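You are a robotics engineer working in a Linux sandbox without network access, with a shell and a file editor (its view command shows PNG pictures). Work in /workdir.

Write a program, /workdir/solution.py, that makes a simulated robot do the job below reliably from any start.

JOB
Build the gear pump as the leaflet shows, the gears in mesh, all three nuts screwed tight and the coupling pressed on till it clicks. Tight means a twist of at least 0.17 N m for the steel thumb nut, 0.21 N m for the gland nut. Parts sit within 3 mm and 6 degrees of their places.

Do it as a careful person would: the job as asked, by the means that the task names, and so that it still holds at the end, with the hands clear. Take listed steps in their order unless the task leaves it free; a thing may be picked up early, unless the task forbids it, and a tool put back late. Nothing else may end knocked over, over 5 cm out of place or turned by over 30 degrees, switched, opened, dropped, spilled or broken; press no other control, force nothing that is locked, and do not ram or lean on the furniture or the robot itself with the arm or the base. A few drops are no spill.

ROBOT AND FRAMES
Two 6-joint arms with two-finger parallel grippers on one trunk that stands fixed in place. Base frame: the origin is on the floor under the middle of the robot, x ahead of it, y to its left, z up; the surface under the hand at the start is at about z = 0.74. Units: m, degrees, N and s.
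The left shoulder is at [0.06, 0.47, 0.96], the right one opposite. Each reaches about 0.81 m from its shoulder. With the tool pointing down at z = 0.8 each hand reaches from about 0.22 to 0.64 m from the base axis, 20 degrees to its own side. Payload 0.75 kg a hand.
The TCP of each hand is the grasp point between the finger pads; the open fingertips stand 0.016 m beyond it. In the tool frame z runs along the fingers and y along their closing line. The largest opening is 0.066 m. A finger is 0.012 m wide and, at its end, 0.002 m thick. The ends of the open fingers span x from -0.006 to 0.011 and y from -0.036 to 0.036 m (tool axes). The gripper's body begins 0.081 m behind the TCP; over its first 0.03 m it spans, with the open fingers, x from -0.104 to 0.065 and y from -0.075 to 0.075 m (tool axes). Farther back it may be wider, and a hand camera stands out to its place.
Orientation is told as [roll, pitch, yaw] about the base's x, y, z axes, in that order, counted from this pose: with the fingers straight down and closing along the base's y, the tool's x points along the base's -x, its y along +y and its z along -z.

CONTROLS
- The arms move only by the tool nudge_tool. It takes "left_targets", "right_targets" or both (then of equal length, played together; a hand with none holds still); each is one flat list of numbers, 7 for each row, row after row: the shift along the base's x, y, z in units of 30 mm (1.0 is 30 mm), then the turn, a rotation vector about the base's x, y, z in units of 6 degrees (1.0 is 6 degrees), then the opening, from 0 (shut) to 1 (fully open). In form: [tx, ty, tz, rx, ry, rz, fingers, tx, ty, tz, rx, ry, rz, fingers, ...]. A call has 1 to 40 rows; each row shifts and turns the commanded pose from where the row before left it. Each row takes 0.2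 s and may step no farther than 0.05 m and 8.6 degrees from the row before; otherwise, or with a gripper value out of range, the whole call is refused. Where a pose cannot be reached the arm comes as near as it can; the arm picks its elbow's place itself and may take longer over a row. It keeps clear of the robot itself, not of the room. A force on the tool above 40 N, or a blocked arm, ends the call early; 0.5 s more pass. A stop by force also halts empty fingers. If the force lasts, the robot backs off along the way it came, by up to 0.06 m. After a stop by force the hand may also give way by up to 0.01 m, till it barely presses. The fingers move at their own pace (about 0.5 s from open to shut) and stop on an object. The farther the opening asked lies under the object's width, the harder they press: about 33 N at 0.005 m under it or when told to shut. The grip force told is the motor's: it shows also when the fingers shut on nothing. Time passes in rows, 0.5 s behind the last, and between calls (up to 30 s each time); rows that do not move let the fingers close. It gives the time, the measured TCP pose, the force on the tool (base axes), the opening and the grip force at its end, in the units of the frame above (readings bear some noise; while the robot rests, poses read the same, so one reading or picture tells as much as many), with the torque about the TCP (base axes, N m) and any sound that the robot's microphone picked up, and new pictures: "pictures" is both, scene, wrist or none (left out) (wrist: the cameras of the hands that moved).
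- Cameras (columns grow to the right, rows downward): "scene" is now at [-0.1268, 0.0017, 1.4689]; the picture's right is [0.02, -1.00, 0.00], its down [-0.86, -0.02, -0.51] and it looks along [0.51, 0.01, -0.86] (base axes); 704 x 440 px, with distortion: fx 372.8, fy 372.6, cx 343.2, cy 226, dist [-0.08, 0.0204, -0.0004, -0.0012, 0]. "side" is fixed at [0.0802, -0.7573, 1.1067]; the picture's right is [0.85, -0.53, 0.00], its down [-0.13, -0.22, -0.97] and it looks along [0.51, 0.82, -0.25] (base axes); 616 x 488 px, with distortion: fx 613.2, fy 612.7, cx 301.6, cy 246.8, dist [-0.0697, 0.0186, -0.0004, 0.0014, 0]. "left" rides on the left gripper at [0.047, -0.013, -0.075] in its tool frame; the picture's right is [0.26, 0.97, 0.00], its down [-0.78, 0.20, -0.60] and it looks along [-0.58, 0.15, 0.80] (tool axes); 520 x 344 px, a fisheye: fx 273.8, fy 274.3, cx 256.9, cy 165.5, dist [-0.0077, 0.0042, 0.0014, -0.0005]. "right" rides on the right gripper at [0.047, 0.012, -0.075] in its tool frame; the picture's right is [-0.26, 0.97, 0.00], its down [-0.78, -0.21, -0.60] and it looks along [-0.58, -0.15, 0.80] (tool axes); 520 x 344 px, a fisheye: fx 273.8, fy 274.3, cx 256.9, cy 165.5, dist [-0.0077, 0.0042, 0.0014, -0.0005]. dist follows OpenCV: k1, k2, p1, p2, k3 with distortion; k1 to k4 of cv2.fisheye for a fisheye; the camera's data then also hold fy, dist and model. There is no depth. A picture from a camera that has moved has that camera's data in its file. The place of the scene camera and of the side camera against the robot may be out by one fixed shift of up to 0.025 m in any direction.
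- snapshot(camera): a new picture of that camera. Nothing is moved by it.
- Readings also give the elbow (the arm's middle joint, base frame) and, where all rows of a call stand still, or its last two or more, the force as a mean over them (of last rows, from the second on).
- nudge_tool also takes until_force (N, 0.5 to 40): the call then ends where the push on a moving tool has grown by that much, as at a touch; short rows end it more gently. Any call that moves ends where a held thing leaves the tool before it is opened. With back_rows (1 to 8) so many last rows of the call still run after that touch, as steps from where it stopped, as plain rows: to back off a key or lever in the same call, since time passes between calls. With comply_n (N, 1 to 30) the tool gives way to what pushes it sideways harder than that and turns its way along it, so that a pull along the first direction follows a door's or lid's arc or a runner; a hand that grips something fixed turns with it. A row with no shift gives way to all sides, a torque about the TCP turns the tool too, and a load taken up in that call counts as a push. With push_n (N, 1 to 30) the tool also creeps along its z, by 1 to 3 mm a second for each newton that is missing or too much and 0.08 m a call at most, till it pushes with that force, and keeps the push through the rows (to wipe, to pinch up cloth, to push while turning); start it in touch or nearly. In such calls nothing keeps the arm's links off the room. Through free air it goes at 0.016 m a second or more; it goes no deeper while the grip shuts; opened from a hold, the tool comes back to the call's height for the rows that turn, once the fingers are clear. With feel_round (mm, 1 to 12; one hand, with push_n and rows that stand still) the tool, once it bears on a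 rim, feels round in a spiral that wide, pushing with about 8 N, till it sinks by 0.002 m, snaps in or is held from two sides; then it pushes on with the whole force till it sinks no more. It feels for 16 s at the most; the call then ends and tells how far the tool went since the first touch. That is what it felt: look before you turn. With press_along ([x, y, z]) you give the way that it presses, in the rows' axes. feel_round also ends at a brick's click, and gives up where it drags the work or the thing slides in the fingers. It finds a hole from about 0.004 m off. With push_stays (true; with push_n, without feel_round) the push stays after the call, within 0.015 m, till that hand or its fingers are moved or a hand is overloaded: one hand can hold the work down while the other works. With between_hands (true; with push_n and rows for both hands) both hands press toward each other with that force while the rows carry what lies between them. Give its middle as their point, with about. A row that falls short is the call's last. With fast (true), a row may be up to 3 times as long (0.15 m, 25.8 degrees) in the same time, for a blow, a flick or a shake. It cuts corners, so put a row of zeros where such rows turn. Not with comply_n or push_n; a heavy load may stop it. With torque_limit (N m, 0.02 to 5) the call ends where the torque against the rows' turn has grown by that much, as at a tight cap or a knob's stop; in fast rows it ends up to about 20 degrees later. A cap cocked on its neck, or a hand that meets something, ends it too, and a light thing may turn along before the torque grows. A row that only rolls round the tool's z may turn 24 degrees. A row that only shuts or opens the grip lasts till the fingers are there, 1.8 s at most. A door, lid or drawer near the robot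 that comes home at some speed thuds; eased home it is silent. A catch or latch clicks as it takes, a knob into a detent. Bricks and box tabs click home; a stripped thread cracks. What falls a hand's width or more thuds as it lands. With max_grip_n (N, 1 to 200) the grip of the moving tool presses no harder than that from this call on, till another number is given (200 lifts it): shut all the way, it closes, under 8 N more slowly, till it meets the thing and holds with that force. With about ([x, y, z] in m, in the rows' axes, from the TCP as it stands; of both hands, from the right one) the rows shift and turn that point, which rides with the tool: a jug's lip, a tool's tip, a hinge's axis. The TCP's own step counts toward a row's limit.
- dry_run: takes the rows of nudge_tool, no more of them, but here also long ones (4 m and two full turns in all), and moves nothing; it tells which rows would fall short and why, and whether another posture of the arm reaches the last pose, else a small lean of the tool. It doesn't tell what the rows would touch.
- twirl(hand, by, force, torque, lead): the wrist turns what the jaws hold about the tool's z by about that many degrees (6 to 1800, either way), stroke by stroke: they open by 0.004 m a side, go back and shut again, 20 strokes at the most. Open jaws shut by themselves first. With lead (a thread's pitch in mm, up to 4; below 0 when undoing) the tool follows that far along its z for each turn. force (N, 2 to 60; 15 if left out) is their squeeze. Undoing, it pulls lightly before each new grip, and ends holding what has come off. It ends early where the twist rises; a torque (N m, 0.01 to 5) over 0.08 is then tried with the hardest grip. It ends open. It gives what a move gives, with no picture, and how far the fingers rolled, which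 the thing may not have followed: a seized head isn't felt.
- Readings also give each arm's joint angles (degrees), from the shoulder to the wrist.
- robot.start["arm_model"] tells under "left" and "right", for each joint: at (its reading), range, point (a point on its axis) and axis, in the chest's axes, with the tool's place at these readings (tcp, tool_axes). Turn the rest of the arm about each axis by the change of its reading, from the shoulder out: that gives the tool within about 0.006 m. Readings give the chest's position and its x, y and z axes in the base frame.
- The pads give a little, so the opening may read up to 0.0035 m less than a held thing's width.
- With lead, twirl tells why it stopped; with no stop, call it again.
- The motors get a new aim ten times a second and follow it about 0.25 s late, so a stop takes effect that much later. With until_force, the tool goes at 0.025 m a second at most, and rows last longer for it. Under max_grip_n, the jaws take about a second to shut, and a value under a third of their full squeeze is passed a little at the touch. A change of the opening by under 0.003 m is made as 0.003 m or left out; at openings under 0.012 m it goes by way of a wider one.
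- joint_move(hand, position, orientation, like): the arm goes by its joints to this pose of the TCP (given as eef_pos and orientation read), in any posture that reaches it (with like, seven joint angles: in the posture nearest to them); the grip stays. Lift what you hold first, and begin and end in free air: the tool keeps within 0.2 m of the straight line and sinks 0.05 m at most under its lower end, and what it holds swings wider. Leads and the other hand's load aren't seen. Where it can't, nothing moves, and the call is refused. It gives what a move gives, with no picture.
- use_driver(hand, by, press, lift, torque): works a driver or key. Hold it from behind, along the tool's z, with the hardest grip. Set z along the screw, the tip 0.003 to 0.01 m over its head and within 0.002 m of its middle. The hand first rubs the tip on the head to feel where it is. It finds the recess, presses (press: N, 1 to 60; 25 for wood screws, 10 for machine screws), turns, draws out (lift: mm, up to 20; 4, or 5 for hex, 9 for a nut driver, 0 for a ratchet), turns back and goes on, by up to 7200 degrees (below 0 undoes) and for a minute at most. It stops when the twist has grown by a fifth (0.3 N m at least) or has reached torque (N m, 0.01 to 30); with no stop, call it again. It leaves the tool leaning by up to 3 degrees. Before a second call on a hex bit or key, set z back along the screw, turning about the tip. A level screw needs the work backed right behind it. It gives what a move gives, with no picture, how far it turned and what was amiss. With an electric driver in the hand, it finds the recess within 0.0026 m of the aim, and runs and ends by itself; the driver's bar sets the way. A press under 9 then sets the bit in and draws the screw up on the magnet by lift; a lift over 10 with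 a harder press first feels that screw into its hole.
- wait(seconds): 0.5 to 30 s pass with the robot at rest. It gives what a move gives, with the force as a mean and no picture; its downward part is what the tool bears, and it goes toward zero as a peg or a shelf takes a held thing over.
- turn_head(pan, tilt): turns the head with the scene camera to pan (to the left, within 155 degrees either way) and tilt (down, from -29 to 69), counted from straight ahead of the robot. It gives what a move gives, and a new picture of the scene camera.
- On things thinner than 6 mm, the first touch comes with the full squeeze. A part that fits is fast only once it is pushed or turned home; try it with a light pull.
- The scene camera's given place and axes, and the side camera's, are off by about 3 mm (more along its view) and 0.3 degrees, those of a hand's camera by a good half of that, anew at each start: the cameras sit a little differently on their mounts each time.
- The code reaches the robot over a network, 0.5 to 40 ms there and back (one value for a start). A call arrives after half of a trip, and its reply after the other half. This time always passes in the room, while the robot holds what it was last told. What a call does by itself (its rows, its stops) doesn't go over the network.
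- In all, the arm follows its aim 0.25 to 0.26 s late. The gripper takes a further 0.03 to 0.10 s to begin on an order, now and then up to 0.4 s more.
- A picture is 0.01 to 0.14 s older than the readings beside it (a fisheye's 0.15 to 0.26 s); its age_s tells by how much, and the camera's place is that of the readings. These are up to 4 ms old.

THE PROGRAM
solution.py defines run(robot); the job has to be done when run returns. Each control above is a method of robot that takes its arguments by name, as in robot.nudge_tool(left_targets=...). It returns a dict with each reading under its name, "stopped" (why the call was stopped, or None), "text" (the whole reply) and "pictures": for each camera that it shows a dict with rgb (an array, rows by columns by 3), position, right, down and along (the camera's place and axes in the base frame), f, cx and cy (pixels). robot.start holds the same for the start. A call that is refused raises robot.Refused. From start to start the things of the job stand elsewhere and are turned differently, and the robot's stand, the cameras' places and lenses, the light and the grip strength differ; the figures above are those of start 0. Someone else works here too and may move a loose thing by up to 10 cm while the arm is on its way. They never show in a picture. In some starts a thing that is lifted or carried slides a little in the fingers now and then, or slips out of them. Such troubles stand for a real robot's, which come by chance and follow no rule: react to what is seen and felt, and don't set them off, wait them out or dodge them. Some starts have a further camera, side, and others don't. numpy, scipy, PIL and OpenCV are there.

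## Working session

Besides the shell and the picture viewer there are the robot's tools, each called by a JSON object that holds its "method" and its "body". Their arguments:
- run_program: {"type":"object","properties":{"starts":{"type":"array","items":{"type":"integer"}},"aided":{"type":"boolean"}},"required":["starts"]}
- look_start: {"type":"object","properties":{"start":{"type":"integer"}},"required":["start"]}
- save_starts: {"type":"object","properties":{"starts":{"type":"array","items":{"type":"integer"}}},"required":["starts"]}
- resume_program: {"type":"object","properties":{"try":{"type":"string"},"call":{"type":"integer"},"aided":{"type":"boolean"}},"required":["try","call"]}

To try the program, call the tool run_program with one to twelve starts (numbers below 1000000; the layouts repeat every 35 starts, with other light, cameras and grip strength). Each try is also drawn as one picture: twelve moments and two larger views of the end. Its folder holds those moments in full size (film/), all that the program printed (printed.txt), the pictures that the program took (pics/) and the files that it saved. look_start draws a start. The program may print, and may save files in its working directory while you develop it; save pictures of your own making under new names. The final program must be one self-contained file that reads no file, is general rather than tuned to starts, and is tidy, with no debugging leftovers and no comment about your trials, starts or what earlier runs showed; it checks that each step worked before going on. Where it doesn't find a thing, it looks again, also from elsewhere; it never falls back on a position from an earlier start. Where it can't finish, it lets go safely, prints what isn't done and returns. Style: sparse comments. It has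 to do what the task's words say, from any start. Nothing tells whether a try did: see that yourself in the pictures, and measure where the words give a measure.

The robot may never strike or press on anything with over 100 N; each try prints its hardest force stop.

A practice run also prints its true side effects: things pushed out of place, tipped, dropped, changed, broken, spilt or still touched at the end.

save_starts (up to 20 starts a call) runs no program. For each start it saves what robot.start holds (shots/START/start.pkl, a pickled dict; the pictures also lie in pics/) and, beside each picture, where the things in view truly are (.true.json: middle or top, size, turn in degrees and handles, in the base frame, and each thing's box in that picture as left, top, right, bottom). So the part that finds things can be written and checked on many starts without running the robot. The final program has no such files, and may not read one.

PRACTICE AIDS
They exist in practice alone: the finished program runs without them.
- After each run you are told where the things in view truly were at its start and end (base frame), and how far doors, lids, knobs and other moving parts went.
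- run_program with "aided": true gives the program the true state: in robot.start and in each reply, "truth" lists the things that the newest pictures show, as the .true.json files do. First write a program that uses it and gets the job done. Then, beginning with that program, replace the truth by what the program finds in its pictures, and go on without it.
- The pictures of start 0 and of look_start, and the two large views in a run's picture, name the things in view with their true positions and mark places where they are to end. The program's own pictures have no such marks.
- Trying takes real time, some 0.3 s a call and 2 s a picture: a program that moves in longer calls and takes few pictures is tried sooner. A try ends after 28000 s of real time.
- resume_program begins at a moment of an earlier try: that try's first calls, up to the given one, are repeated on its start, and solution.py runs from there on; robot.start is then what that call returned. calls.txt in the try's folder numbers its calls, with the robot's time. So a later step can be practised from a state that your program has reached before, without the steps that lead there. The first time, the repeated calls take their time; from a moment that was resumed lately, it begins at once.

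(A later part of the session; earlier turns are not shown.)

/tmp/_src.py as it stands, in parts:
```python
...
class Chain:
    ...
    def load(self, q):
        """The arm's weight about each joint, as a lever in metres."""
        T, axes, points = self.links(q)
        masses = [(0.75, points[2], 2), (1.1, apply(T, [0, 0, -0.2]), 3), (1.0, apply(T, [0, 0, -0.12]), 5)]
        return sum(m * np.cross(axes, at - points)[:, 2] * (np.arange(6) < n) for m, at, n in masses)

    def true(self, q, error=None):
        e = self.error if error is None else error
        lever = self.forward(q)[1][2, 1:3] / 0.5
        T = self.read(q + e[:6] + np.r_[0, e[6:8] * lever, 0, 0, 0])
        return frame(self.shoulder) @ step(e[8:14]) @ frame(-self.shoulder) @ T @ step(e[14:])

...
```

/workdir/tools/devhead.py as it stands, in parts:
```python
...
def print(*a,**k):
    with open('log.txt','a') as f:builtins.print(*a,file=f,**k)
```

```bash
cd /workdir && cat src/d_chain.py src/e_arm.py src/f_plan.py
```

```text
# ---------------------------------------------------------------- kinematics

class Chain:
    """An arm's six joints, with the errors between its read and its true pose as a Kalman state."""

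    JOINTS = [0, 1, 3, 4, 5, 6]
    ERRORS = np.r_[np.array([1.0, 1.2, 1.2, 3, 3, 3.5]) * DEG, 0.4 * DEG, 0.4 * DEG,
                   [12 * MM] * 3, 0.4 * DEG, 0.4 * DEG, 1.0 * DEG, [0.7 * MM] * 3, [0.15 * DEG] * 3]

    def __init__(self, start, side):
        model = start["arm_model"][side]
        chest = frame(start["chest position"], np.array(start["chest axes"]).T)
        self.zero = np.array(model["at"])[self.JOINTS] * DEG
        self.limits = np.array(model["range"])[self.JOINTS] * DEG
        self.points = apply(chest, np.array(model["point"])[self.JOINTS])
        self.axes = unit(np.array(model["axis"])[self.JOINTS] @ chest[:3, :3].T)
        u, _, v = np.linalg.svd(np.array(model["tool_axes"]).T)
        self.tool = chest @ frame(model["tcp"], u @ v)
        self.shoulder = self.points[1]
        self.error = np.zeros(len(self.ERRORS))
        self.cov = np.diag(self.ERRORS ** 2)

    def links(self, q):
        """The tool's pose as the motors read it, and each joint's axis and place."""
        R, p, axes, points = np.eye(3), np.zeros(3), np.zeros((6, 3)), np.zeros((6, 3))
        for j, angle in enumerate(q - self.zero):
            axes[j], points[j] = R @ self.axes[j], R @ self.points[j] + p
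            R = R @ rot(self.axes[j] * angle)
            p = points[j] - R @ self.points[j]
        return frame(p, R) @ self.tool, axes, points

    def read(self, q):
        return self.links(q)[0]

    def forward(self, q):
        """The read pose and its Jacobian."""
        T, axes, points = self.links(q)
        return T, np.vstack([np.cross(axes, T[:3, 3] - points).T, axes.T])

    def load(self, q):
        """The arm's weight about each joint, as a lever in metres."""
        T, axes, points = self.links(q)
        masses = [(0.75, points[2], 2), (1.1, apply(T, [0, 0, -0.2]), 3), (1.0, apply(T, [0, 0, -0.12]), 5)]
        return sum(m * np.cross(axes, at - points)[:, 2] * (np.arange(6) < n) for m, at, n in masses)

    def true(self, q, error=None):
        e = self.error if error is None else error
        lever = self.forward(q)[1][2, 1:3] / 0.5
        T = self.read(q + e[:6] + np.r_[0, e[6:8] * lever, 0, 0, 0])
        return frame(self.shoulder) @ step(e[8:14]) @ frame(-self.shoulder) @ T @ step(e[14:])

    def solve(self, goal, q, pose=None, damping=1e-7):
        """Joint angles near q that give the goal, or None."""
        q = np.array(q, float)
        for _ in range(40):
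            T, J = self.forward(q)
            T = pose(q) if pose else T
            miss = np.r_[goal[:3, 3] - T[:3, 3], rotvec(goal[:3, :3] @ T[:3, :3].T)]
            if np.abs(miss).max() < (2e-5 if pose else 1e-7):
                return q
            d = np.linalg.solve(J.T @ J + damping * np.eye(6), J.T @ miss)
            q += d * min(1, 0.4 / np.abs(d).max())
        return q if np.abs(miss).max() < 1e-3 else None

    def angles(self, reply, side):
        """Joint angles that agree best with both rounded readings, of the joints and of the tool."""
        q = np.array(reply[side + "_joint angles"])[self.JOINTS] * DEG
        R = Rotation.from_euler("xyz", reply[side + "_orientation"], degrees=True).as_matrix() @ DOWN
        T, J = self.forward(q)
        weight = np.repeat([0.04 * DEG / (0.05 * MM), 1], 3)
        miss = np.r_[reply[side + "_eef_pos"] - T[:3, 3], rotvec(R @ T[:3, :3].T)] * weight
        return q + np.linalg.lstsq(np.vstack([J * weight[:, None], np.eye(6)]), np.r_[miss, np.zeros(6)], rcond=None)[0]

    def stretch(self, pose):
        """Distance from the shoulder to the wrist."""
        return np.linalg.norm(apply(pose, [0, 0, -0.2]) - self.shoulder)

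    def posture(self, goal):
        """The joint angles for a true pose, with the wrist bent the usual way, or None."""
        toward = apply(goal, [0, 0, -0.2]) - self.shoulder
        seed = np.r_[np.arctan2(toward[1], toward[0]) * self.axes[0, 2], 0.6, 1.3, 0.1, 0.6, 0.0]
        q = self.solve(goal, seed, self.true)
        if q is not None and wrap(q[4]) < 0:
            q = self.solve(goal, np.r_[q[:3], q[3] + np.pi, -q[4], q[5] + np.pi], self.true)
        return None if q is None else wrap(q)

    def doubt(self, q, place):
        """How a place seen from the hand moves with each error, and its covariance."""
        back, seen = inv(place), inv(self.true(q)) @ place
        H = np.transpose([unstep(back @ self.true(q, self.error + d) @ seen) for d in np.eye(len(self.error)) * 1e-5]) / 1e-5
        return H, H @ self.cov @ H.T

    def learn(self, q, place, found):
        """Corrects the errors by a fit of something whose place is known."""
        self.cov[14:, 14:] += spread(0.1, 0.1, 0.1, 0.03, 0.03, 0.03)
        seen, before = inv(self.true(q)) @ found.pose, self.error
        for _ in range(2):
            H, cov = self.doubt(q, place)
            miss = unstep(inv(place) @ self.true(q) @ seen) - H @ (self.error - before)
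            cov += spread(0.15, 0.15, 0.15, 0.1, 0.1, 0.05)
            gain = self.cov @ H.T @ np.linalg.solve(np.eye(6) + found.info @ cov, found.info)
            self.error = before - gain @ miss
        self.cov = self.cov - gain @ H @ self.cov
        self.cov = (self.cov + self.cov.T) / 2


# ---------------------------------------------------------------- the arms

class Trouble(Exception):
    """A step didn't work."""


class Arm:
    """Moves one soft arm to true poses: each joint is led by as much as weight and friction hold it back."""

    OPEN = 0.066
    DROOP = np.array([0, 1.0, 0.73, 7.4, 3.7, 0]) * DEG
    PLAY = np.array([0.11, 0.21, 0.3, 0.1, 0.15, 0.1]) * DEG
    PLAY_BY_LOAD = np.array([0, 0.51, 0, 0, 0, 0]) * DEG

    def __init__(self, robot, side):
        self.robot, self.side = robot, side
        self.chain = Chain(robot.start, side)
        self.trim = np.zeros(12)
        self.trim_cov = np.diag(np.array([0.02, 0.08, 0.08, 0.06, 0.06, 0.03, 0.03, 0.1, 0.08, 0.05, 0.05, 0.05]) * DEG) ** 2
        self.opening = self.OPEN
        self.note(robot.start)
        self.aim, self.lost = self.q + self.band(self.q)[0], True
        picture = robot.start["pictures"][side]
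        self.lens = inv(self.chain.read(self.q)) @ View(picture).pose
        self.lens_doubt = spread(1.2, 1.2, 2, 0.12, 0.12, 0.12)
        self.find_lens(picture)

    def note(self, reply):
        self.reply = reply
        self.q = self.chain.angles(reply, self.side)
        self.pose = self.chain.true(self.q)
        self.width = reply[self.side + "_grip_width"]
        self.squeeze = reply[self.side + "_grasp_force"]
        self.force = np.array(reply.get(self.side + "_mean force", reply[self.side + "_wrist_force"]))

    def find_lens(self, picture):
        """Finds how the camera sits on the hand from the edges of the fingers."""
        view, A = View(picture), adjoint(self.lens)
        view.pose = self.lens
        found = fit(view, HERE, A @ self.lens_doubt @ A.T, [(finger_shape(self.width), HERE)], search=12, reach=5)
        if found.support > 0.7:
            self.lens = inv(found.pose) @ self.lens
            self.lens_doubt = np.linalg.inv(np.linalg.inv(self.lens_doubt) + A.T @ found.info @ A)

    def look(self):
        self.drive([], still=1, pictures="wrist")
        view = View(self.reply["pictures"][self.side])
        view.pose = self.pose @ self.lens
        for hull in finger_hulls(self.width):
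            view.cover(apply(inv(self.lens), hull))
        return view

    def band(self, q):
        """Middle and half width of the range of leads within which each joint stays put."""
        load = self.chain.load(q)
        return self.DROOP * load + self.trim[:6], self.PLAY + self.PLAY_BY_LOAD * np.abs(load) + self.trim[6:]

    def learn_band(self, ways):
        k = np.nonzero(ways)[0]
        middle, half = self.band(self.q)
        back = np.linalg.pinv(self.chain.forward(self.q)[1])[k]
        noise = back @ spread(0.6, 0.6, 0.6, 0.23, 0.23, 0.23) @ back.T + np.eye(len(k)) * (0.06 * DEG) ** 2
        H = np.c_[np.eye(6), np.diag(ways)][k]
        self.trim_cov[:6, :6] += np.eye(6) * (0.015 * DEG) ** 2
        miss, cov = (self.aim - self.q - middle - half * ways)[k], H @ self.trim_cov @ H.T + noise
        if len(k) and miss @ np.linalg.solve(cov, miss) < 25:
            gain = self.trim_cov @ H.T @ np.linalg.inv(cov)
            self.trim += gain @ miss
            self.trim_cov -= gain @ H @ self.trim_cov

    def drive(self, aims, still=0, **options):
        """Sends commanded joint angles as rows; says why the call was stopped, if it was."""
        rows, last = [], self.chain.read(self.aim)
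        for aim in aims:
            T = self.chain.read(aim)
            row = np.r_[(T[:3, 3] - last[:3, 3]) / 0.03, rotvec(T[:3, :3] @ last[:3, :3].T) / (6 * DEG)]
            n = int(max(np.linalg.norm(row[:3]) / 1.6, np.linalg.norm(row[3:]) / 1.4)) + 1
            rows += [row / n] * n
            last, self.aim = T, aim
        rows += [np.zeros(6)] * still
        for k in range(0, len(rows), 40):
            flat = [round(float(v), 5) for row in rows[k:k + 40] for v in (*row, self.opening / self.OPEN)]
            self.note(self.robot.nudge_tool(**{self.side + "_targets": flat}, **options))
            if self.reply["stopped"] or "is now the" in self.reply["text"]:
                self.aim, self.lost = self.q.copy(), True
                return self.reply["stopped"] or "out of reach"
        return None

    def track(self, path, free=True, **options):
        """Follows a path of joint angles, taking up each joint's friction ahead of its motion."""
        at, aims, least = self.q, [], 0.06 * DEG
        ways = np.zeros(6)
        for k, q in enumerate(path):
            ahead = path[min(k + 2, len(path) - 1)] - at
            ways = np.where(np.abs(ahead) > least, np.sign(ahead), ways)
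            middle, half = self.band(q)
            if k == 0 and np.abs(self.q + middle + half * ways - self.aim).max() > 0.5 * DEG:
                aims.append(self.q + middle + 0.8 * half * ways)
            aims.append(q + middle + half * ways)
            at = q
        before = self.q
        stopped = self.drive(aims, **options)
        if free and not stopped:
            self.learn_band(ways * (ways * (self.q - before) > 0.1 * DEG))
        return stopped

    def follow(self, poses, **options):
        path = [self.q]
        for pose in poses:
            path.append(self.chain.solve(pose, path[-1], self.chain.true))
            if path[-1] is None:
                raise Trouble(f"the {self.side} arm can't reach a pose")
        return self.track(path[1:], **options)

    def line(self, goal, pace=0.015, **options):
        """A straight way, pace metres a row."""
        start = self.pose
        shift, turn = goal[:3, 3] - start[:3, 3], rotvec(goal[:3, :3] @ start[:3, :3].T)
        n = int(max(np.linalg.norm(shift) / pace, np.linalg.norm(turn) / (7 * DEG))) + 1
        return self.follow([frame(start[:3, 3] + shift * t, rot(turn * t) @ start[:3, :3])
                            for t in np.arange(1, n + 1) / n], **options)

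    def slide(self, shift, pace=0.002, **options):
        """Shifts the commanded pose as it is."""
        n, start = int(np.linalg.norm(shift) / pace) + 1, self.chain.read(self.aim)
        aims = [self.aim]
        for k in range(n):
            aims.append(self.chain.solve(shifted(start, np.multiply(shift, (k + 1) / n)), aims[-1]))
            if aims[-1] is None:
                raise Trouble(f"the {self.side} arm can't reach a pose")
        return self.drive(aims[1:], **options)

    def jump(self, q):
        """Goes by the joints; this also makes the commanded pose known again."""
        middle, half = self.band(q)
        self.aim = q + middle + half * np.sign(q - self.q) * (np.abs(q - self.q) > 0.1 * DEG)
        T = self.chain.read(self.aim)
        self.note(self.robot.joint_move(
            hand=self.side, position=T[:3, 3].tolist(), like=np.insert(self.aim / DEG, 2, 0).tolist(),
            orientation=Rotation.from_matrix(T[:3, :3] @ DOWN).as_euler("xyz", degrees=True).tolist()))
        self.lost = bool(self.reply["stopped"])
        if self.lost:
            self.aim = self.q.copy()

    def grip(self, width, **options):
        self.opening = float(np.clip(width, 0, self.OPEN))
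        self.drive([], still=1, **options)


# ---------------------------------------------------------------- where a hand may go

def pinch(point, heading, lean, ahead=0.5 * MM):
    """Tool pose whose lowest finger corners are level with point and a little short of it."""
    T = leaning(np.zeros(3), heading, lean)
    return shifted(T, point - apply(T, TIP) - ahead * np.array([np.cos(heading), np.sin(heading), 0]))


def viewpoint(arm, target, heading, lean, distance):
    """Tool pose whose camera sees target just ahead of the fingertips."""
    T, eye = leaning(np.zeros(3), heading, lean), arm.lens[:3, 3]
    return shifted(T, target - apply(T, eye + unit(np.array([0.016, 0, 0.016]) - eye) * distance))


class Hand:
    """The hand's hulls at one opening, for telling how near it comes to things."""

    def __init__(self, width):
        hulls = finger_hulls(width) + HAND_HULLS
        self.margins = np.array([0, 0, 2, 2, 2, 2]) * MM
        self.planes = [np.unique(ConvexHull(hull).equations.round(6), axis=0) for hull in hulls]
        self.corners = np.vstack(hulls[2:])

    def clearance(self, pose, cloud, table):
        local = apply(inv(pose), cloud[np.linalg.norm(cloud - apply(pose, [0, 0, -0.06]), axis=1) < 0.16])
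        gaps = [(local @ planes[:, :3].T + planes[:, 3]).max(1).min(initial=1.0) for planes in self.planes]
        return min((gaps - self.margins).min(), apply(pose, self.corners)[:, 2].min() - table - 4 * MM)


def strain(arm, pose):
    """How awkward a pose is for an arm: 0 is easy, infinite is not to be taken."""
    stretch = arm.chain.stretch(pose)
    if stretch > 0.61:
        return np.inf
    q = arm.chain.posture(pose)
    if q is None:
        return np.inf
    elbow, twist, bend, roll = q[2] / DEG, abs(q[3]) / DEG, q[4] / DEG, abs(q[5]) / DEG
    if elbow < 33 or elbow > 150 or twist > 125 or bend < 17 or bend > 115 or roll > 160:
        return np.inf
    return max(0, 62 - elbow) ** 2 / 300 + max(0, 35 - bend) ** 2 / 150 + (twist / 90) ** 2


def best_heading(arm, place, lean, hand, cloud, table, headings=None):
    """The cost and heading of the best of the poses place(heading, lean)."""
    toward = place(0, lean)[:3, 3] - arm.chain.shoulder
    if headings is None:
        headings = np.arctan2(toward[1], toward[0]) + np.arange(-72, 73, 9) * DEG
    best = np.inf, None
    for heading in headings:
        pose = place(heading, lean)
        cost = strain(arm, pose)
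        if cost < best[0]:
            gap = hand.clearance(pose, cloud, table) / MM
            cost += np.inf if gap < 1.5 else max(0, 7 - gap) ** 2 / 5
        if cost < best[0]:
            best = cost, heading
    return best
```

```bash
cd /workdir && cat src/g_work.py tools/devhead.py lib1.py exp12.py exp13.py mk.sh
```

```text
# ---------------------------------------------------------------- handling

class Thing:
    """Something on the table; width is what the jaws span, grip the fingertips' height over its foot."""

    def __init__(self, name, shape, pose=None, width=0.0, grip=0.0):
        self.name, self.shape, self.pose, self.width, self.grip = name, shape, pose, width * MM, grip * MM

    def grasp(self, pose, heading, lean):
        return pinch(apply(pose, [0, 0, self.grip]), heading, lean)


class Bench:
    """Both arms and what is known of the things."""

    def __init__(self, robot):
        self.robot = robot
        self.left, self.right = Arm(robot, "left"), Arm(robot, "right")
        self.jig, self.things = None, []

    @property
    def table(self):
        return self.jig.pose[2, 3]

    def on_jig(self, x, y, z, yaw=0.0):
        return self.jig.pose @ upright(np.array([x, y, z]) * MM, yaw)

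    def cloud(self, but=None):
        return np.vstack([apply(t.pose, t.shape.cloud) for t in self.things if t is not but and t.pose is not None])

    def screens(self, view, *but):
        eye = view.pose[:3, 3]
        return [(t.shape, t.pose) for t in self.things
                if t not in but and t.pose is not None and np.linalg.norm(t.pose[:3, 3] - eye) < 0.25]

    def travel(self, arm, goal, level=0.0):
        """Rises, crosses over everything and comes to rest at or above goal."""
        level = max(level, self.table + 0.15)

        def raised(pose):
            pose = shifted(pose, UP * max(0, level - pose[2, 3]))
            while arm.chain.stretch(pose) > 0.594:
                pose = shifted(pose, unit(arm.chain.shoulder - pose[:3, 3]) * [1, 1, 0] * 0.002)
            return pose

        if arm.pose[2, 3] < level - 0.01:
            arm.line(raised(arm.pose), 0.025)
        if arm.lost:
            arm.jump(arm.chain.posture(shifted(raised(arm.pose), UP * 0.004)))
        start, end = arm.q, arm.chain.posture(raised(goal))
        way = [arm.chain.true(start + (end - start) * t) for t in np.linspace(0, 1, 6)]
        n = int(sum(max(np.linalg.norm(d[:3]) / 0.028, np.linalg.norm(d[3:]) / (6 * DEG))
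                    for d in (unstep(inv(a) @ b) for a, b in zip(way, way[1:])))) + 2
        t = np.arange(1, n + 1) / n
        return arm.follow([raised(arm.chain.true(start + (end - start) * s)) for s in (t + 3 * t ** 2 - 2 * t ** 3) / 2])

    def park(self, arm):
        side = np.sign(arm.chain.shoulder[1])
        self.travel(arm, leaning([0.3, side * 0.42, 1.0], 0, 0))

    def see_jig(self, arm, view=None):
        """Corrects the arm's errors by a picture of the jig and of what sits on it."""
        view = view or arm.look()
        doubt = arm.chain.doubt(arm.q, self.jig.pose)[1]
        far = np.trace(doubt[:3, :3]) > (4 * MM) ** 2
        things, screens = [(JIG, HERE)], self.screens(view, self.jig)
        found = fit(view, self.jig.pose, 4 * doubt + spread(0.5, 0.5, 0.5, 0.2, 0.2, 0.2), things, screens,
                    *((55, 8, 6) if far else (8, 2, 4)))
        found = fit(view, found.pose, spread(5, 5, 5, 2, 2, 2), things, screens, reach=3)
        debug('jig', view, self.jig.pose, found, things, screens)
        if found.support > 0.55:
            arm.chain.learn(arm.q, self.jig.pose, found)
            arm.pose = arm.chain.true(arm.q)
            view.pose = arm.pose @ arm.lens
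        return found.support > 0.55

    def calibrate(self, arm):
        side = np.sign(arm.chain.shoulder[1])
        for heading, lean, distance in ((40, 8, 0.22), (10, 14, 0.2), (72, 20, 0.19), (42, -8, 0.2), (40, 30, 0.17)):
            goal = viewpoint(arm, self.on_jig(0, 0, 30)[:3, 3], -side * heading * DEG, lean * DEG, distance)
            self.travel(arm, goal, self.table + 0.14)
            self.see_jig(arm)

    def plan(self, arm, thing, seat, leans=(25, 30, 35, 40, 44), slack=7 * MM):
        """The lean and the two headings for taking a thing to seat."""
        cloud, best = self.cloud(thing), (np.inf, None)
        wide, narrow = Hand(thing.width + 10 * MM), Hand(thing.width + slack)
        for lean in np.array(leans) * DEG:
            put = best_heading(arm, lambda h, a: thing.grasp(seat, h, a), lean, narrow, cloud, self.table)
            if put[0] < best[0]:
                take = best_heading(arm, lambda h, a: thing.grasp(thing.pose, h, a), lean, wide, cloud, self.table)
                best = min(best, (put[0] + 0.5 * take[0], (lean, take[1], put[1])), key=lambda b: b[0])
        return best[1]

    def spot(self, arm, thing, doubt, search):
        """Finds a standing thing anew in the hand's picture."""
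        view = arm.look()
        things, screens = [(thing.shape, HERE)], self.screens(view, thing)
        found = fit(view, thing.pose, doubt, things, screens, search)
        debug(thing.name, view, thing.pose, found, things, screens)
        if found.support > 0.45:
            thing.pose = found.pose
        return found.support > 0.45

    def descend(self, arm, goal, point=np.zeros(3), gain=0.6, pace=0.002, **options):
        """Goes on down to goal's height, mending part of the sideways miss of a point on the tool."""
        miss = apply(goal, point) - apply(arm.pose, point)
        return arm.slide(miss * [gain, gain, 1], pace, **options)

    def take(self, arm, thing, heading, lean):
        def over(height):
            return shifted(thing.grasp(thing.pose, heading, lean), UP * height)

        arm.opening = min(thing.width + 16 * MM, arm.OPEN)
        self.travel(arm, over(0))
        arm.line(shifted(over(0.045), -over(0)[:3, 2] * [0.02, 0.02, 0]), 0.02)
        self.spot(arm, thing, spread(4, 4, 0.7, 0.2, 0.2, 3), 22)
        arm.line(over(0.03))
        arm.line(over(0.016), 0.005)
        self.spot(arm, thing, spread(1, 1, 0.7, 0.2, 0.2, 1), 6)
        self.descend(arm, over(0), pace=0.004)
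        self.spot(arm, thing, spread(0.6, 0.6, 0.7, 0.2, 0.2, 1), 0)
        arm.grip(0)
        held = inv(arm.pose) @ thing.pose
        report(arm, over(0), 'shut')
        return held


# ======== dev hooks
import pickle, os, sys
np.set_printoptions(precision=2, suppress=True, linewidth=200)
def show(v6): return np.asarray(v6) / np.repeat([MM, DEG], 3)
LOG = []
class Logged:
    def __init__(s, robot):
        s.r = robot; s.start = robot.start; s.Refused = robot.Refused; s.n = 0; s.last = robot.start; s.truth = {}
    def __getattr__(s, name):
        f = getattr(s.r, name)
        def call(**k):
            r = f(**k); s.n += 1; s.last = r
            LOG.append((name, k, {a: b for a, b in r.items() if a != 'pictures'}))
            extra = [l for l in r['text'].split('\n') if not l.startswith(('left_', 'right_', 'chest', 'head pan', 'time:', 'left joints', 'right joints', 'truth', 'stops so far'))]
            if r.get('stopped') or (extra and name not in ('snapshot', 'turn_head')): print('   #', s.n, name, r.get('stopped'), '|', ' / '.join(extra)[:400])
            return r
        return call
def bright(v): return (255*(v.rgb/max(120,np.percentile(v.rgb,98))).clip(0,1)**.7).astype(np.uint8)
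def draw(v,items,scale=2,crop=None,mask=True,text=''):
    im=bright(v)
    if mask: im[v.free==0]=(im[v.free==0]*[.8,.8,1]).astype(np.uint8)
    x0,y0,x1,y1=crop or (0,0,im.shape[1],im.shape[0])
    im=cv2.resize(im[y0:y1,x0:x1],None,fx=scale,fy=scale,interpolation=cv2.INTER_CUBIC)
    for it in items:
        pose,things=it[:2];screens=it[2] if len(it)>2 else ()
        T=inv(v.pose)@pose;o=Outline(v,T,things,[(s,inv(pose)@p) for s,p in screens])
        if not len(o):continue
        off,q=o.match(v,1.5)
        for u,a,b in zip(o.uv,off,q):
            c=(0,255,0) if abs(a)<.8 and b>.4 else (255,0,0)
            p=((u-[x0,y0])+.5)*scale-.5
            cv2.circle(im,(int(p[0]*16),int(p[1]*16)),int(8*max(1,scale*.5)),c,-1,cv2.LINE_AA,4)
    cv2.putText(im,text,(3,14),0,.5,(255,255,0),1,cv2.LINE_AA)
    return im
NPIC=[0];QUIET=[0]
def dump(v,items,text='',scale=2):
    NPIC[0]+=1;os.makedirs('dbg',exist_ok=True)
    cv2.imwrite('dbg/%03d.jpg'%NPIC[0],draw(v,items,scale,text='%d %s'%(NPIC[0],text))[...,::-1],[1,88]);return NPIC[0]
def debug(name,view,guess,found,things,screens=()):
    A=getattr(view,'arm',None)
    pickle.dump(dict(n=NPIC[0]+1,name=name,sum=int(view.rgb.sum(dtype=float)),pose=view.pose,guess=guess,found=found.pose,support=found.support,
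       **(dict(lens=A.lens,width=A.width,tool=A.pose,q=A.q,side=A.side,call=A.robot.n,truth=A.reply.get('truth')) if A else {})),open('views.pkl','ab'))
    if QUIET[0]:return
    print('   fit',name,show(unstep(inv(guess)@found.pose)),round(found.support,2),int(found.count),'pic',dump(view,[(found.pose,things,screens)],name))
def report(A,G,tag,pt=np.zeros(3)):
    e=(apply(A.pose,pt)-apply(G,pt))/MM;print(f'  {tag:8s} #{A.robot.n} t{A.reply["time"]:.0f}',e,rotvec(A.pose[:3,:3]@G[:3,:3].T)/DEG,'F',A.force.round(0),'w',round(A.width/MM,1),A.squeeze);return e
def tru(robot,name,near):
    T=[t for t in robot.last.get('truth',[]) if name in t['name']]
    if not T:return 'unseen'
    t=min(T,key=lambda t:np.linalg.norm(np.array(t['centre'])-near))
    return 'TRUE %s tilt %s foot %.0f'%(((np.array(t['centre'])-near)/MM)[:2].round(0),t['tilt'],(t['foot_top_z'][0]-near[2])/MM)
def truth(robot,name,near=None):
    T=[t for t in robot.last.get('truth',[]) if name in t['name']]
    if near is not None and T:T=[min(T,key=lambda t:np.linalg.norm(np.array(t['centre'])-near))]
    for t in T:print('   TRUE',t['name'],((np.array(t['centre'])-[.575,.03,.74])/MM).round(0),'yaw',t['yaw'],'tilt',t['tilt'],'z',((np.array(t['foot_top_z'])-.74)/MM).round(0))
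KINDS={'carbon bush':(BUSH,15.3,6),'dowel pin':(PIN,7.8,25),'gear case':(CASE,26,5),'drive gear':(DRIVE,8,32),'idler gear':(IDLER,8,31),'pump cover':(COVER,22,12),
 'shaft seal':(SEAL,14.5,5.5),'steel thumb nut':(NUT,22,9),'gland nut':(GLAND,29.8,9),'shaft coupling':(COUPLING,24.4,10)}
def aided_bench(robot):
    B=Bench(robot);B.jig=Thing('jig',JIG,JP);B.things=[B.jig,Thing('rack',RACK,upright([.585,.2845,.74]))]
    for t in robot.start['truth']:
        if t['name'] in KINDS:
            s,w,g=KINDS[t['name']];B.things.append(Thing(t['name'],s,upright([*t['centre'][:2],t['foot_top_z'][0]],(t['yaw']+90-(18 if t['name'] in('drive gear','idler gear') else 0))*DEG),w,g))
    B.get=lambda n:[t for t in B.things if n in t.name]
    return B
def save_state(B,name):
    r=B.robot;get=B.__dict__.pop('get',None);B.robot=B.left.robot=B.right.robot=None
    st=dict(n=r.n,bench={k:v for k,v in B.__dict__.items() if k not in('left','right','jig','things')},
      arms={a.side:({k:v for k,v in a.__dict__.items() if k not in('chain','reply')},a.chain.__dict__) for a in(B.left,B.right)},
      things=[{k:v for k,v in t.__dict__.items() if k!='shape'} for t in B.things])
    pickle.dump(st,open('state_%s.pkl'%name,'wb'));print('STATE',name,'call',r.n)
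    B.robot=B.left.robot=B.right.robot=r;B.get=get
def load_state(robot,blob):
    import base64,zlib
    st=pickle.loads(zlib.decompress(base64.b64decode(blob)));B=Bench.__new__(Bench);B.__dict__.update(st['bench']);B.robot=robot;robot.n=st['n']
    for side,(d,c) in st['arms'].items():
        a=Arm.__new__(Arm);a.__dict__.update(d);a.chain=Chain.__new__(Chain);a.chain.__dict__.update(c);a.robot=robot;a.note(robot.start);setattr(B,side,a)
    B.things=[]
    for d in st['things']:
        t=Thing.__new__(Thing);t.__dict__.update(d);t.shape={'jig':JIG,'rack':RACK,**{k:v[0] for k,v in KINDS.items()}}[t.name];B.things.append(t)
    B.jig=B.things[0];B.get=lambda n:[t for t in B.things if n in t.name]
    return B
_look=Arm.look
def look(s):
    v=_look(s);v.arm=s;return v
Arm.look=look
JP=upright([.575,.03,.74])
def inhand(B,arm,th,held,v,cov=spread(.5,.3,.5,.7,5,.01)):
    P=frame([0,0,th.grip+4*MM]);g=arm.pose@held@P;things=[(th.shape,inv(P))];sc=B.screens(v,th);f=fit(v,g,cov,things,sc,search=4);debug('held '+th.name,v,g,f,things,sc);return inv(arm.pose)@f.pose@inv(P)
def centred(held):
    z=unit(held[:3,2]*[1,0,1]);y=np.array([0,1.,0])
    return frame(held[:3,3]*[1,0,1],np.c_[np.cross(y,z),y,z])
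_drive=Arm.drive
def drive(s,aims,still=0,**o):
    r=_drive(s,aims,still,**o);m,h=s.band(s.q)
    pickle.dump(dict(n=s.robot.n,side=s.side,t=s.reply['time'],aim=s.aim,q=s.q,m=m,h=h,F=s.force,M=s.reply[s.side+'_moment'],pose=s.pose,rows=len(aims),w=s.width,stop=r,by=sys._getframe(1).f_code.co_name),open('drive.pkl','ab'))
    return r
Arm.drive=drive
import builtins
def print(*a,**k):
    with open('log.txt','a') as f:builtins.print(*a,file=f,**k)
def lift(B,A,th,held):
    A.line(shifted(A.pose,[0,0,.02]),.005);A.line(shifted(A.pose,[0,0,.03]),.015);th.pose=None
    return centred(inhand(B,A,th,held,A.look()))
def peg(B,A,th,held,S,depth,tilt,back,hover=8,tries=5,need=2.5):
    def at(x,y,z,t):return S@frame(np.array([x,y,z])*MM,rot([0,t*DEG,0]))@inv(held)
    def where():
        T=inv(S)@A.pose@held;return np.r_[T[:3,3]/MM,rotvec(T[:3,:3])[1]/DEG,A.force[2]].round(1)
    B.travel(A,at(-back,0,45,tilt));A.line(at(-back,0,25,tilt));B.see_jig(A)
    for k in range(tries):
        A.line(at(-back,0,hover+8,tilt),.005);A.line(at(-back,0,hover,tilt),.004);v=A.look();B.see_jig(A,v);held=centred(inhand(B,A,th,held,v));print('  hover',A.robot.n,where(),tru(A.robot,th.name,S[:3,3]))
        B.descend(A,at(-back,0,2.5,tilt),held[:3,3]);print('  near',where())
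        B.descend(A,at(-back,0,-3,tilt),held[:3,3]);w=where();print('  land',w)
        for j in range(2):
            if w[2]>-need and w[0]<.8 and back:
                d=(1.8-w[0])*MM;A.slide(S[:3,0]*d-UP*.3*d,.0006);w=where();print('  sweep',w)
        if w[2]<-need*.7:
            T=inv(S)@A.pose@held;A.follow([at(0,0,w[2]-1+(-depth-w[2]+1)*u,tilt*(1-u)) for u in np.linspace(0,1,7)[1:]],free=False);w=where()
            A.look();print('  in',w,tru(A.robot,th.name,S[:3,3]))
            if w[2]<-need:return held
        A.line(shifted(A.pose,[0,0,.012]),.004)
    raise Trouble('not in')
def release(B,A,th,S,gap=7):
    A.grip(th.width+gap*MM);A.line(shifted(A.pose,[0,0,.02]),.005);A.line(shifted(A.pose,[0,0,.025]),.015);dump(A.look(),[]);print('  released',tru(A.robot,th.name,S[:3,3]))
def run(robot):
    robot=Logged(robot);B=aided_bench(robot);L,R=B.left,B.right
    B.park(R);B.calibrate(L);QUIET[0]=0
    for th,seat,h2,lean,depth,tilt,back in[(B.get('bush')[0],(0,-12.5),-20,42,4.5,8,3.5),(B.get('bush')[1],(0,12.5),-18,42,4.5,8,3.5),(B.get('pin')[0],(14,-36),None,0,11,0,.7),(B.get('pin')[1],(14,36),None,0,11,0,.7)]:
        if 'pin' in th.name:th.grip=18*MM
        for k in range(3):
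            p=B.plan(L,th,B.on_jig(*seat,42-depth+1.5),*([(lean,)] if lean else []));print(th.name,np.array(p)/DEG)
            held=centred(B.take(L,th,p[1],p[0]))
            if L.width>.004:break
            L.grip(.03);t=min([t for t in robot.nudge_tool(left_targets=[0,0,0,0,0,0,.5],pictures='both')['truth'] if t['name']==th.name],key=lambda t:np.linalg.norm(np.array(t['centre'])-th.pose[:3,3]));th.pose=upright([*t['centre'][:2],.74])
        held=lift(B,L,th,held);S=B.on_jig(*seat,42,h2*DEG if h2 else p[2])
        peg(B,L,th,held,S,depth,tilt,back);release(B,L,th,S);th.pose=B.on_jig(*seat,28)
    B.park(L);B.calibrate(R)
    save_state(B,'pins')
def run(robot):
    robot=Logged(robot);B=load_state(robot,BLOB);L,R=B.left,B.right;th=B.get('case')[0]
    lean=42*DEG;P=np.array([0,-45.5,4.5])*MM
    def G(pose,z=0):return shifted(pinch(apply(pose,P),yaw_of(pose),lean,4*MM),[0,0,z*MM])
    print(strain(R,G(th.pose)),strain(R,G(B.on_jig(0,0,42))),strain(R,G(B.on_jig(0,0,85))))
    R.opening=.058
    B.travel(R,viewpoint(R,th.pose[:3,3],30*DEG,15*DEG,.19));B.spot(R,th,spread(4,4,.7,.2,.2,3),20)
    B.travel(R,G(th.pose));R.line(G(th.pose,45));B.spot(R,th,spread(1,1,.7,.2,.2,1),6)
    R.line(G(th.pose,20),.005);B.spot(R,th,spread(1,1,.7,.2,.2,1),6)
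    B.descend(R,G(th.pose),pace=.004);report(R,G(th.pose),'down');B.spot(R,th,spread(1,1,.7,.2,.2,1),0);truth(robot,'case')
    R.grip(0);report(R,G(th.pose),'shut');B.spot(R,th,spread(2,2,.7,.2,.2,2),8);truth(robot,'case');held=inv(R.pose)@th.pose
    R.line(shifted(R.pose,[0,0,.02]),.005);report(R,G(th.pose,20),'up');R.line(shifted(R.pose,[0,0,.04]),.01);report(R,G(th.pose,60),'up')
    th.pose=R.pose@held;B.spot(R,th,spread(1,1,1,2,2,1),8);truth(robot,'case');held=inv(R.pose)@th.pose
    S=B.on_jig(0,0,STUD_TOP)
    def at(z):return shifted(S,[0,0,z*MM])@inv(held)
    B.travel(R,at(40));R.line(at(25));R.line(at(12),.005);report(R,at(12),'hover')
    th.pose=R.pose@held;v=R.look();B.see_jig(R,v);th.pose=R.pose@held;B.spot(R,th,spread(1,1,1,2,2,1),8);held=inv(R.pose)@th.pose;print('own',show(unstep(inv(S)@th.pose)));truth(robot,'case')
    V=viewpoint(L,B.on_jig(0,35,70)[:3,3],-42*DEG,20*DEG,.17)
    other=apply(R.pose,np.vstack([h[:,None]*t+h[None]*(1-t) for h in HAND_HULLS for t in np.linspace(0,1,9)]).reshape(-1,3));print('gap',Hand(.066).clearance(V,other,.74),strain(L,V))
    L.opening=L.OPEN;B.travel(L,V);L.line(V);v=L.look();B.see_jig(L,v);B.spot(L,th,spread(1,1,1,2,2,1),8);print('other',show(unstep(inv(S)@th.pose)))
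    B.held=held;save_state(B,'case')
#!/bin/sh
cat src/[a-y]_*.py tools/devhead.py "$@" > solution.py && python3 -m py_compile solution.py
```

View /workdir/start0/pics/000_side.png

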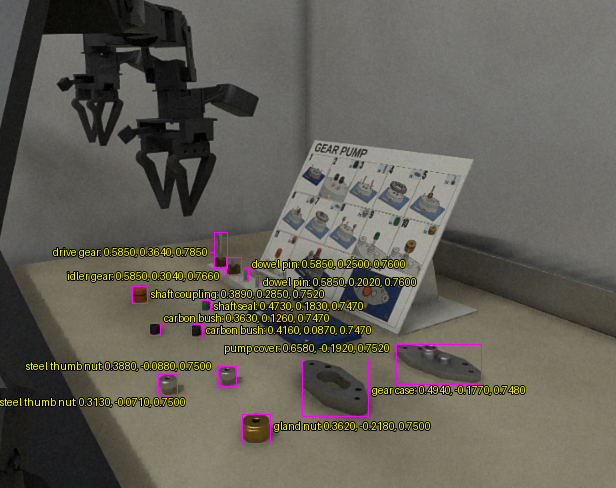

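```bash
cd /workdir && cat runs/024_start0/log.txt | tail -40; ls runs/024_start0 runs/024_start0/dbg; cat tools/dev.py tools/mock.py; python3 -c "
import json
d=json.load(open('shots/0/pics/000_scene.true.json'))
print(type(d))
for t in (d if isinstance(d,list) else d.get('things',d)): print(t)
"
```

```text
1.3298439331957899 1.841140308615841 1.9652544166166144
   fit gear case [-0.68 -1.11 -0.95 -0.02  0.04  0.21] 0.81 247 pic 1
   fit gear case [ 1.35 -0.24  0.43 -0.03 -0.05 -0.19] 0.91 309 pic 2
   fit gear case [ 0.24  0.17  0.43  0.   -0.09 -0.1 ] 0.9 378 pic 3
  down     #160 t231 [1.25 0.18 1.91] [ 0.42 -0.18 -0.08] F [-5. -4.  6.] w 57.7 0.0
   fit gear case [-0.06  0.22 -0.06  0.   -0.09  0.01] 0.81 317 pic 4
   TRUE gear case [ -81. -207.    8.] yaw -93.0 tilt 0 z [ 0. 16.]
  shut     #162 t234 [ 4.18 -0.92  2.81] [ 0.76 -0.44 -0.73] F [-2. -3.  6.] w 40.9 33.1
   fit gear case [-0.4   0.06 -0.02  0.03  0.01  2.22] 0.81 332 pic 5
   TRUE gear case [ -82. -207.    8.] yaw -91.0 tilt 0 z [ 0. 16.]
  up       #164 t236 [-1.38 -3.31 -5.15] [-0.36  0.64 -2.26] F [  8.   6. -14.] w 40.9 32.7
  up       #165 t238 [ -4.56  -5.1  -14.09] [-1.42  1.52 -1.49] F [  8.   5. -14.] w 40.9 32.9
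   fit gear case [ 0.38 -0.87  0.22  0.04 -0.35 -0.12] 0.77 315 pic 6
   TRUE gear case [ -90. -213.   50.] yaw -89.0 tilt 3 z [38. 61.]
  hover    #170 t245 [-2.89 -0.94 -8.31] [-0.85  0.71  0.8 ] F [ 3.  4. -2.] w 40.6 31.8
   fit jig [ 0.78 -0.1  -0.03  0.04  0.06 -0.22] 0.88 117 pic 7
   fit gear case [ 0.05  0.14 -0.39 -0.1  -0.23 -0.07] 0.79 328 pic 8
own [-3.81 -0.83  2.23 -0.75  0.29  0.66]
   TRUE gear case [-4. -1. 89.] yaw -89.0 tilt 1 z [80. 98.]
gap -0.03647569328048901 0.23840025188120156
   fit jig [ 0.77 -0.15  0.06  0.03 -0.17  0.05] 0.78 171 pic 9
   fit gear case [-0.93  0.04 -1.11  2.85  0.24 -0.91] 0.16 38 pic 10
other [-3.81 -0.83  2.23 -0.75  0.29  0.66]
STATE case call 176
runs/024_start0:
calls.txt
dbg
drive.pkl
film
film.png
log.txt
pics
printed.txt
solution.py
state_case.pkl
views.pkl

runs/024_start0/dbg:
001.jpg
002.jpg
003.jpg
004.jpg
005.jpg
006.jpg
007.jpg
008.jpg
009.jpg
010.jpg
import sys,pickle,glob,json,os
sys.path.insert(0,'/workdir/tools')
def load_src(pattern='[a-y]_*.py'):
    g={}
    code=''.join(open(f).read() for f in sorted(glob.glob('/workdir/src/'+pattern)))
    open('/tmp/_src.py','w').write(code)
    exec(compile(code,'/tmp/_src.py','exec'),g);return g
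globals().update({k:v for k,v in load_src().items() if not k.startswith('__')})
from PIL import Image
np.set_printoptions(precision=2,suppress=True,linewidth=200)
def bright(v): return (255*(v.rgb/max(120,np.percentile(v.rgb,98))).clip(0,1)**.7).astype(np.uint8)
def draw(v,items,scale=2,crop=None,mask=True,text=''):
    im=bright(v)
    if mask: im[v.free==0]=(im[v.free==0]*[.8,.8,1]).astype(np.uint8)
    x0,y0,x1,y1=crop or (0,0,im.shape[1],im.shape[0])
    im=cv2.resize(im[y0:y1,x0:x1],None,fx=scale,fy=scale,interpolation=cv2.INTER_CUBIC)
    for it in items:
        pose,things=it[:2];screens=it[2] if len(it)>2 else ()
        T=inv(v.pose)@pose;o=Outline(v,T,things,[(s,inv(pose)@p) for s,p in screens])
        if not len(o):continue
        off,q=o.match(v,1.5)
        for u,a,b in zip(o.uv,off,q):
            c=(0,255,0) if abs(a)<.8 and b>.4 else (255,0,0)
            p=((u-[x0,y0])+.5)*scale-.5
            cv2.circle(im,(int(p[0]*16),int(p[1]*16)),int(8*max(1,scale*.5)),c,-1,cv2.LINE_AA,4)
    cv2.putText(im,text,(3,14),0,.5,(255,255,0),1,cv2.LINE_AA)
    return im
def sheet(ims,cols,out='/workdir/pics/m.png'):
    h=max(i.shape[0] for i in ims);w=max(i.shape[1] for i in ims);rows=(len(ims)+cols-1)//cols
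    M=np.zeros((rows*h,cols*w,3),np.uint8)
    for k,i in enumerate(ims):M[k//cols*h:k//cols*h+i.shape[0],k%cols*w:k%cols*w+i.shape[1]]=i
    Image.fromarray(M).save(out)
def show(v6): return np.asarray(v6)/np.repeat([MM,DEG],3)
def views(run):
    ims={}
    for f in glob.glob(f'/workdir/runs/{run}/pics/*.png'):
        rgb=np.array(Image.open(f).convert('RGB'));ims[int(rgb.sum(dtype=float))]=f
    out=[];fh=open(f'/workdir/runs/{run}/views.pkl','rb')
    while True:
        try:m=pickle.load(fh)
        except EOFError:break
        f=ims.get(m['sum'])
        if f is None:continue
        def make(f=f,m=m):
            p=json.load(open(f[:-4]+'.json'));p['rgb']=np.array(Image.open(f).convert('RGB'));v=View(p);v.pose=m['pose']
            if 'lens' in m:
                for hull in finger_hulls(m['width']):v.cover(apply(inv(m['lens']),hull))
            return v
        m['view']=make;m['file']=f;out.append(m)
    return out
def stream(f):
    out=[];fh=open(f,'rb')
    while True:
        try:out.append(pickle.load(fh))
        except EOFError:return out
"""kinematic stand-in, only to catch crashes"""
import sys,os,pickle,json,runpy,numpy as np
os.makedirs('/tmp/mock',exist_ok=True);os.chdir('/tmp/mock')
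g=runpy.run_path('/workdir/solution.py');n=sys.argv[1] if len(sys.argv)>1 else '0'
st=pickle.load(open(f'/workdir/shots/{n}/start.pkl','rb'));st['truth']=json.load(open(f'/workdir/shots/{n}/pics/000_scene.true.json'))['things']
from scipy.spatial.transform import Rotation as Ro
class Refused(Exception):pass
class Mock:
    start=st;Refused=Refused
    def __init__(s):
        s.c={h:g['Chain'](st,h) for h in('left','right')};s.q={h:s.c[h].angles(st,h) for h in s.c};s.w={h:.066 for h in s.c};s.t=0;s.a={h:s.q[h]+s.band(h)[0] for h in s.c}
    def band(s,h):
        A=g['Arm'];l=s.c[h].load(s.q[h]);return A.DROOP*l,A.PLAY+A.PLAY_BY_LOAD*np.abs(l)
    def go(s,h,a):
        s.a[h]=a
        for _ in range(2):m,w=s.band(h);s.q[h]=np.clip(s.q[h],a-m-w,a-m+w)
    def reply(s):
        r={k:v for k,v in st.items()};r.update(stopped=None,text='time: 0',time=s.t,truth=[])
        for h in s.c:
            T=s.c[h].read(s.q[h]);r[h+'_eef_pos']=T[:3,3].tolist();r[h+'_orientation']=Ro.from_matrix(T[:3,:3]@g['DOWN']).as_euler('xyz',degrees=True).tolist()
            r[h+'_joint angles']=np.insert(np.degrees(s.q[h]),2,0).tolist();r[h+'_grip_width']=s.w[h]
        return r
    def nudge_tool(s,**k):
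        for h in s.c:
            rows=np.reshape(k.get(h+'_targets',[]),(-1,7));assert len(rows)<=40
            for r in rows:
                assert np.linalg.norm(r[:3])*.03<=.05 and np.linalg.norm(r[3:6])*6<=8.6 and 0<=r[6]<=1
                T=s.c[h].read(s.a[h]);q=s.c[h].solve(g['frame'](T[:3,3]+r[:3]*.03,g['rot'](r[3:6]*np.radians(6))@T[:3,:3]),s.a[h])
                if q is None:print('MOCK unreachable')
                else:s.go(h,q)
                s.w[h]=max(r[6]*.066,.007);s.t+=.2
        s.t+=.5;return s.reply()
    def joint_move(s,hand,like,**k):s.go(hand,np.radians(np.delete(like,2)));s.t+=1;return s.reply()
    def __getattr__(s,n):return lambda **k:s.reply()
g['run'](Mock())
<class 'dict'>
{'name': 'dowel pin', 'centre': [0.585, 0.25, 0.76], 'size': [0.008, 0.008, 0.037], 'yaw': -90.0, 'tilt': 0, 'foot_top_z': [0.742, 0.779], 'box': [254, 129, 259, 138]}
{'name': 'dowel pin', 'centre': [0.585, 0.202, 0.76], 'size': [0.008, 0.008, 0.037], 'yaw': -90.0, 'tilt': 0, 'foot_top_z': [0.742, 0.779], 'box': [272, 129, 277, 138]}
{'name': 'carbon bush', 'centre': [0.416, 0.087, 0.747], 'size': [0.016, 0.015, 0.014], 'yaw': -119.0, 'tilt': 0, 'foot_top_z': [0.74, 0.754], 'box': [312, 187, 318, 195]}
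{'name': 'carbon bush', 'centre': [0.363, 0.126, 0.747], 'size': [0.016, 0.015, 0.014], 'yaw': -54.0, 'tilt': 0, 'foot_top_z': [0.74, 0.754], 'box': [293, 205, 300, 214]}
{'name': 'gear case', 'centre': [0.494, -0.177, 0.748], 'size': [0.134, 0.056, 0.016], 'yaw': -93.0, 'tilt': 0, 'foot_top_z': [0.74, 0.756], 'box': [395, 157, 449, 179]}
{'name': 'drive gear', 'centre': [0.585, 0.364, 0.785], 'size': [0.03, 0.028, 0.082], 'yaw': -79.0, 'tilt': 0, 'foot_top_z': [0.744, 0.826], 'box': [206, 116, 221, 140]}
{'name': 'idler gear', 'centre': [0.585, 0.304, 0.766], 'size': [0.03, 0.028, 0.044], 'yaw': -79.0, 'tilt': 0, 'foot_top_z': [0.744, 0.787], 'box': [230, 127, 243, 140]}
{'name': 'pump cover', 'centre': [0.658, -0.192, 0.752], 'size': [0.134, 0.056, 0.024], 'yaw': -77.0, 'tilt': 0, 'foot_top_z': [0.74, 0.764], 'box': [416, 113, 445, 132]}
{'name': 'shaft seal', 'centre': [0.473, 0.183, 0.747], 'size': [0.015, 0.014, 0.014], 'yaw': -88.0, 'tilt': 0, 'foot_top_z': [0.74, 0.754], 'box': [275, 168, 282, 176]}
{'name': 'steel thumb nut', 'centre': [0.388, -0.088, 0.75], 'size': [0.022, 0.022, 0.02], 'yaw': -84.0, 'tilt': 0, 'foot_top_z': [0.74, 0.76], 'box': [383, 195, 393, 205]}
{'name': 'steel thumb nut', 'centre': [0.313, -0.071, 0.75], 'size': [0.022, 0.022, 0.02], 'yaw': -68.0, 'tilt': 0, 'foot_top_z': [0.74, 0.76], 'box': [377, 222, 387, 233]}
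{'name': 'gland nut', 'centre': [0.362, -0.218, 0.75], 'size': [0.03, 0.03, 0.02], 'yaw': -69.0, 'tilt': 0, 'foot_top_z': [0.74, 0.76], 'box': [436, 204, 451, 219]}
{'name': 'shaft coupling', 'centre': [0.389, 0.285, 0.752], 'size': [0.025, 0.025, 0.024], 'yaw': -64.0, 'tilt': 0, 'foot_top_z': [0.74, 0.764], 'box': [225, 190, 237, 205]}
```

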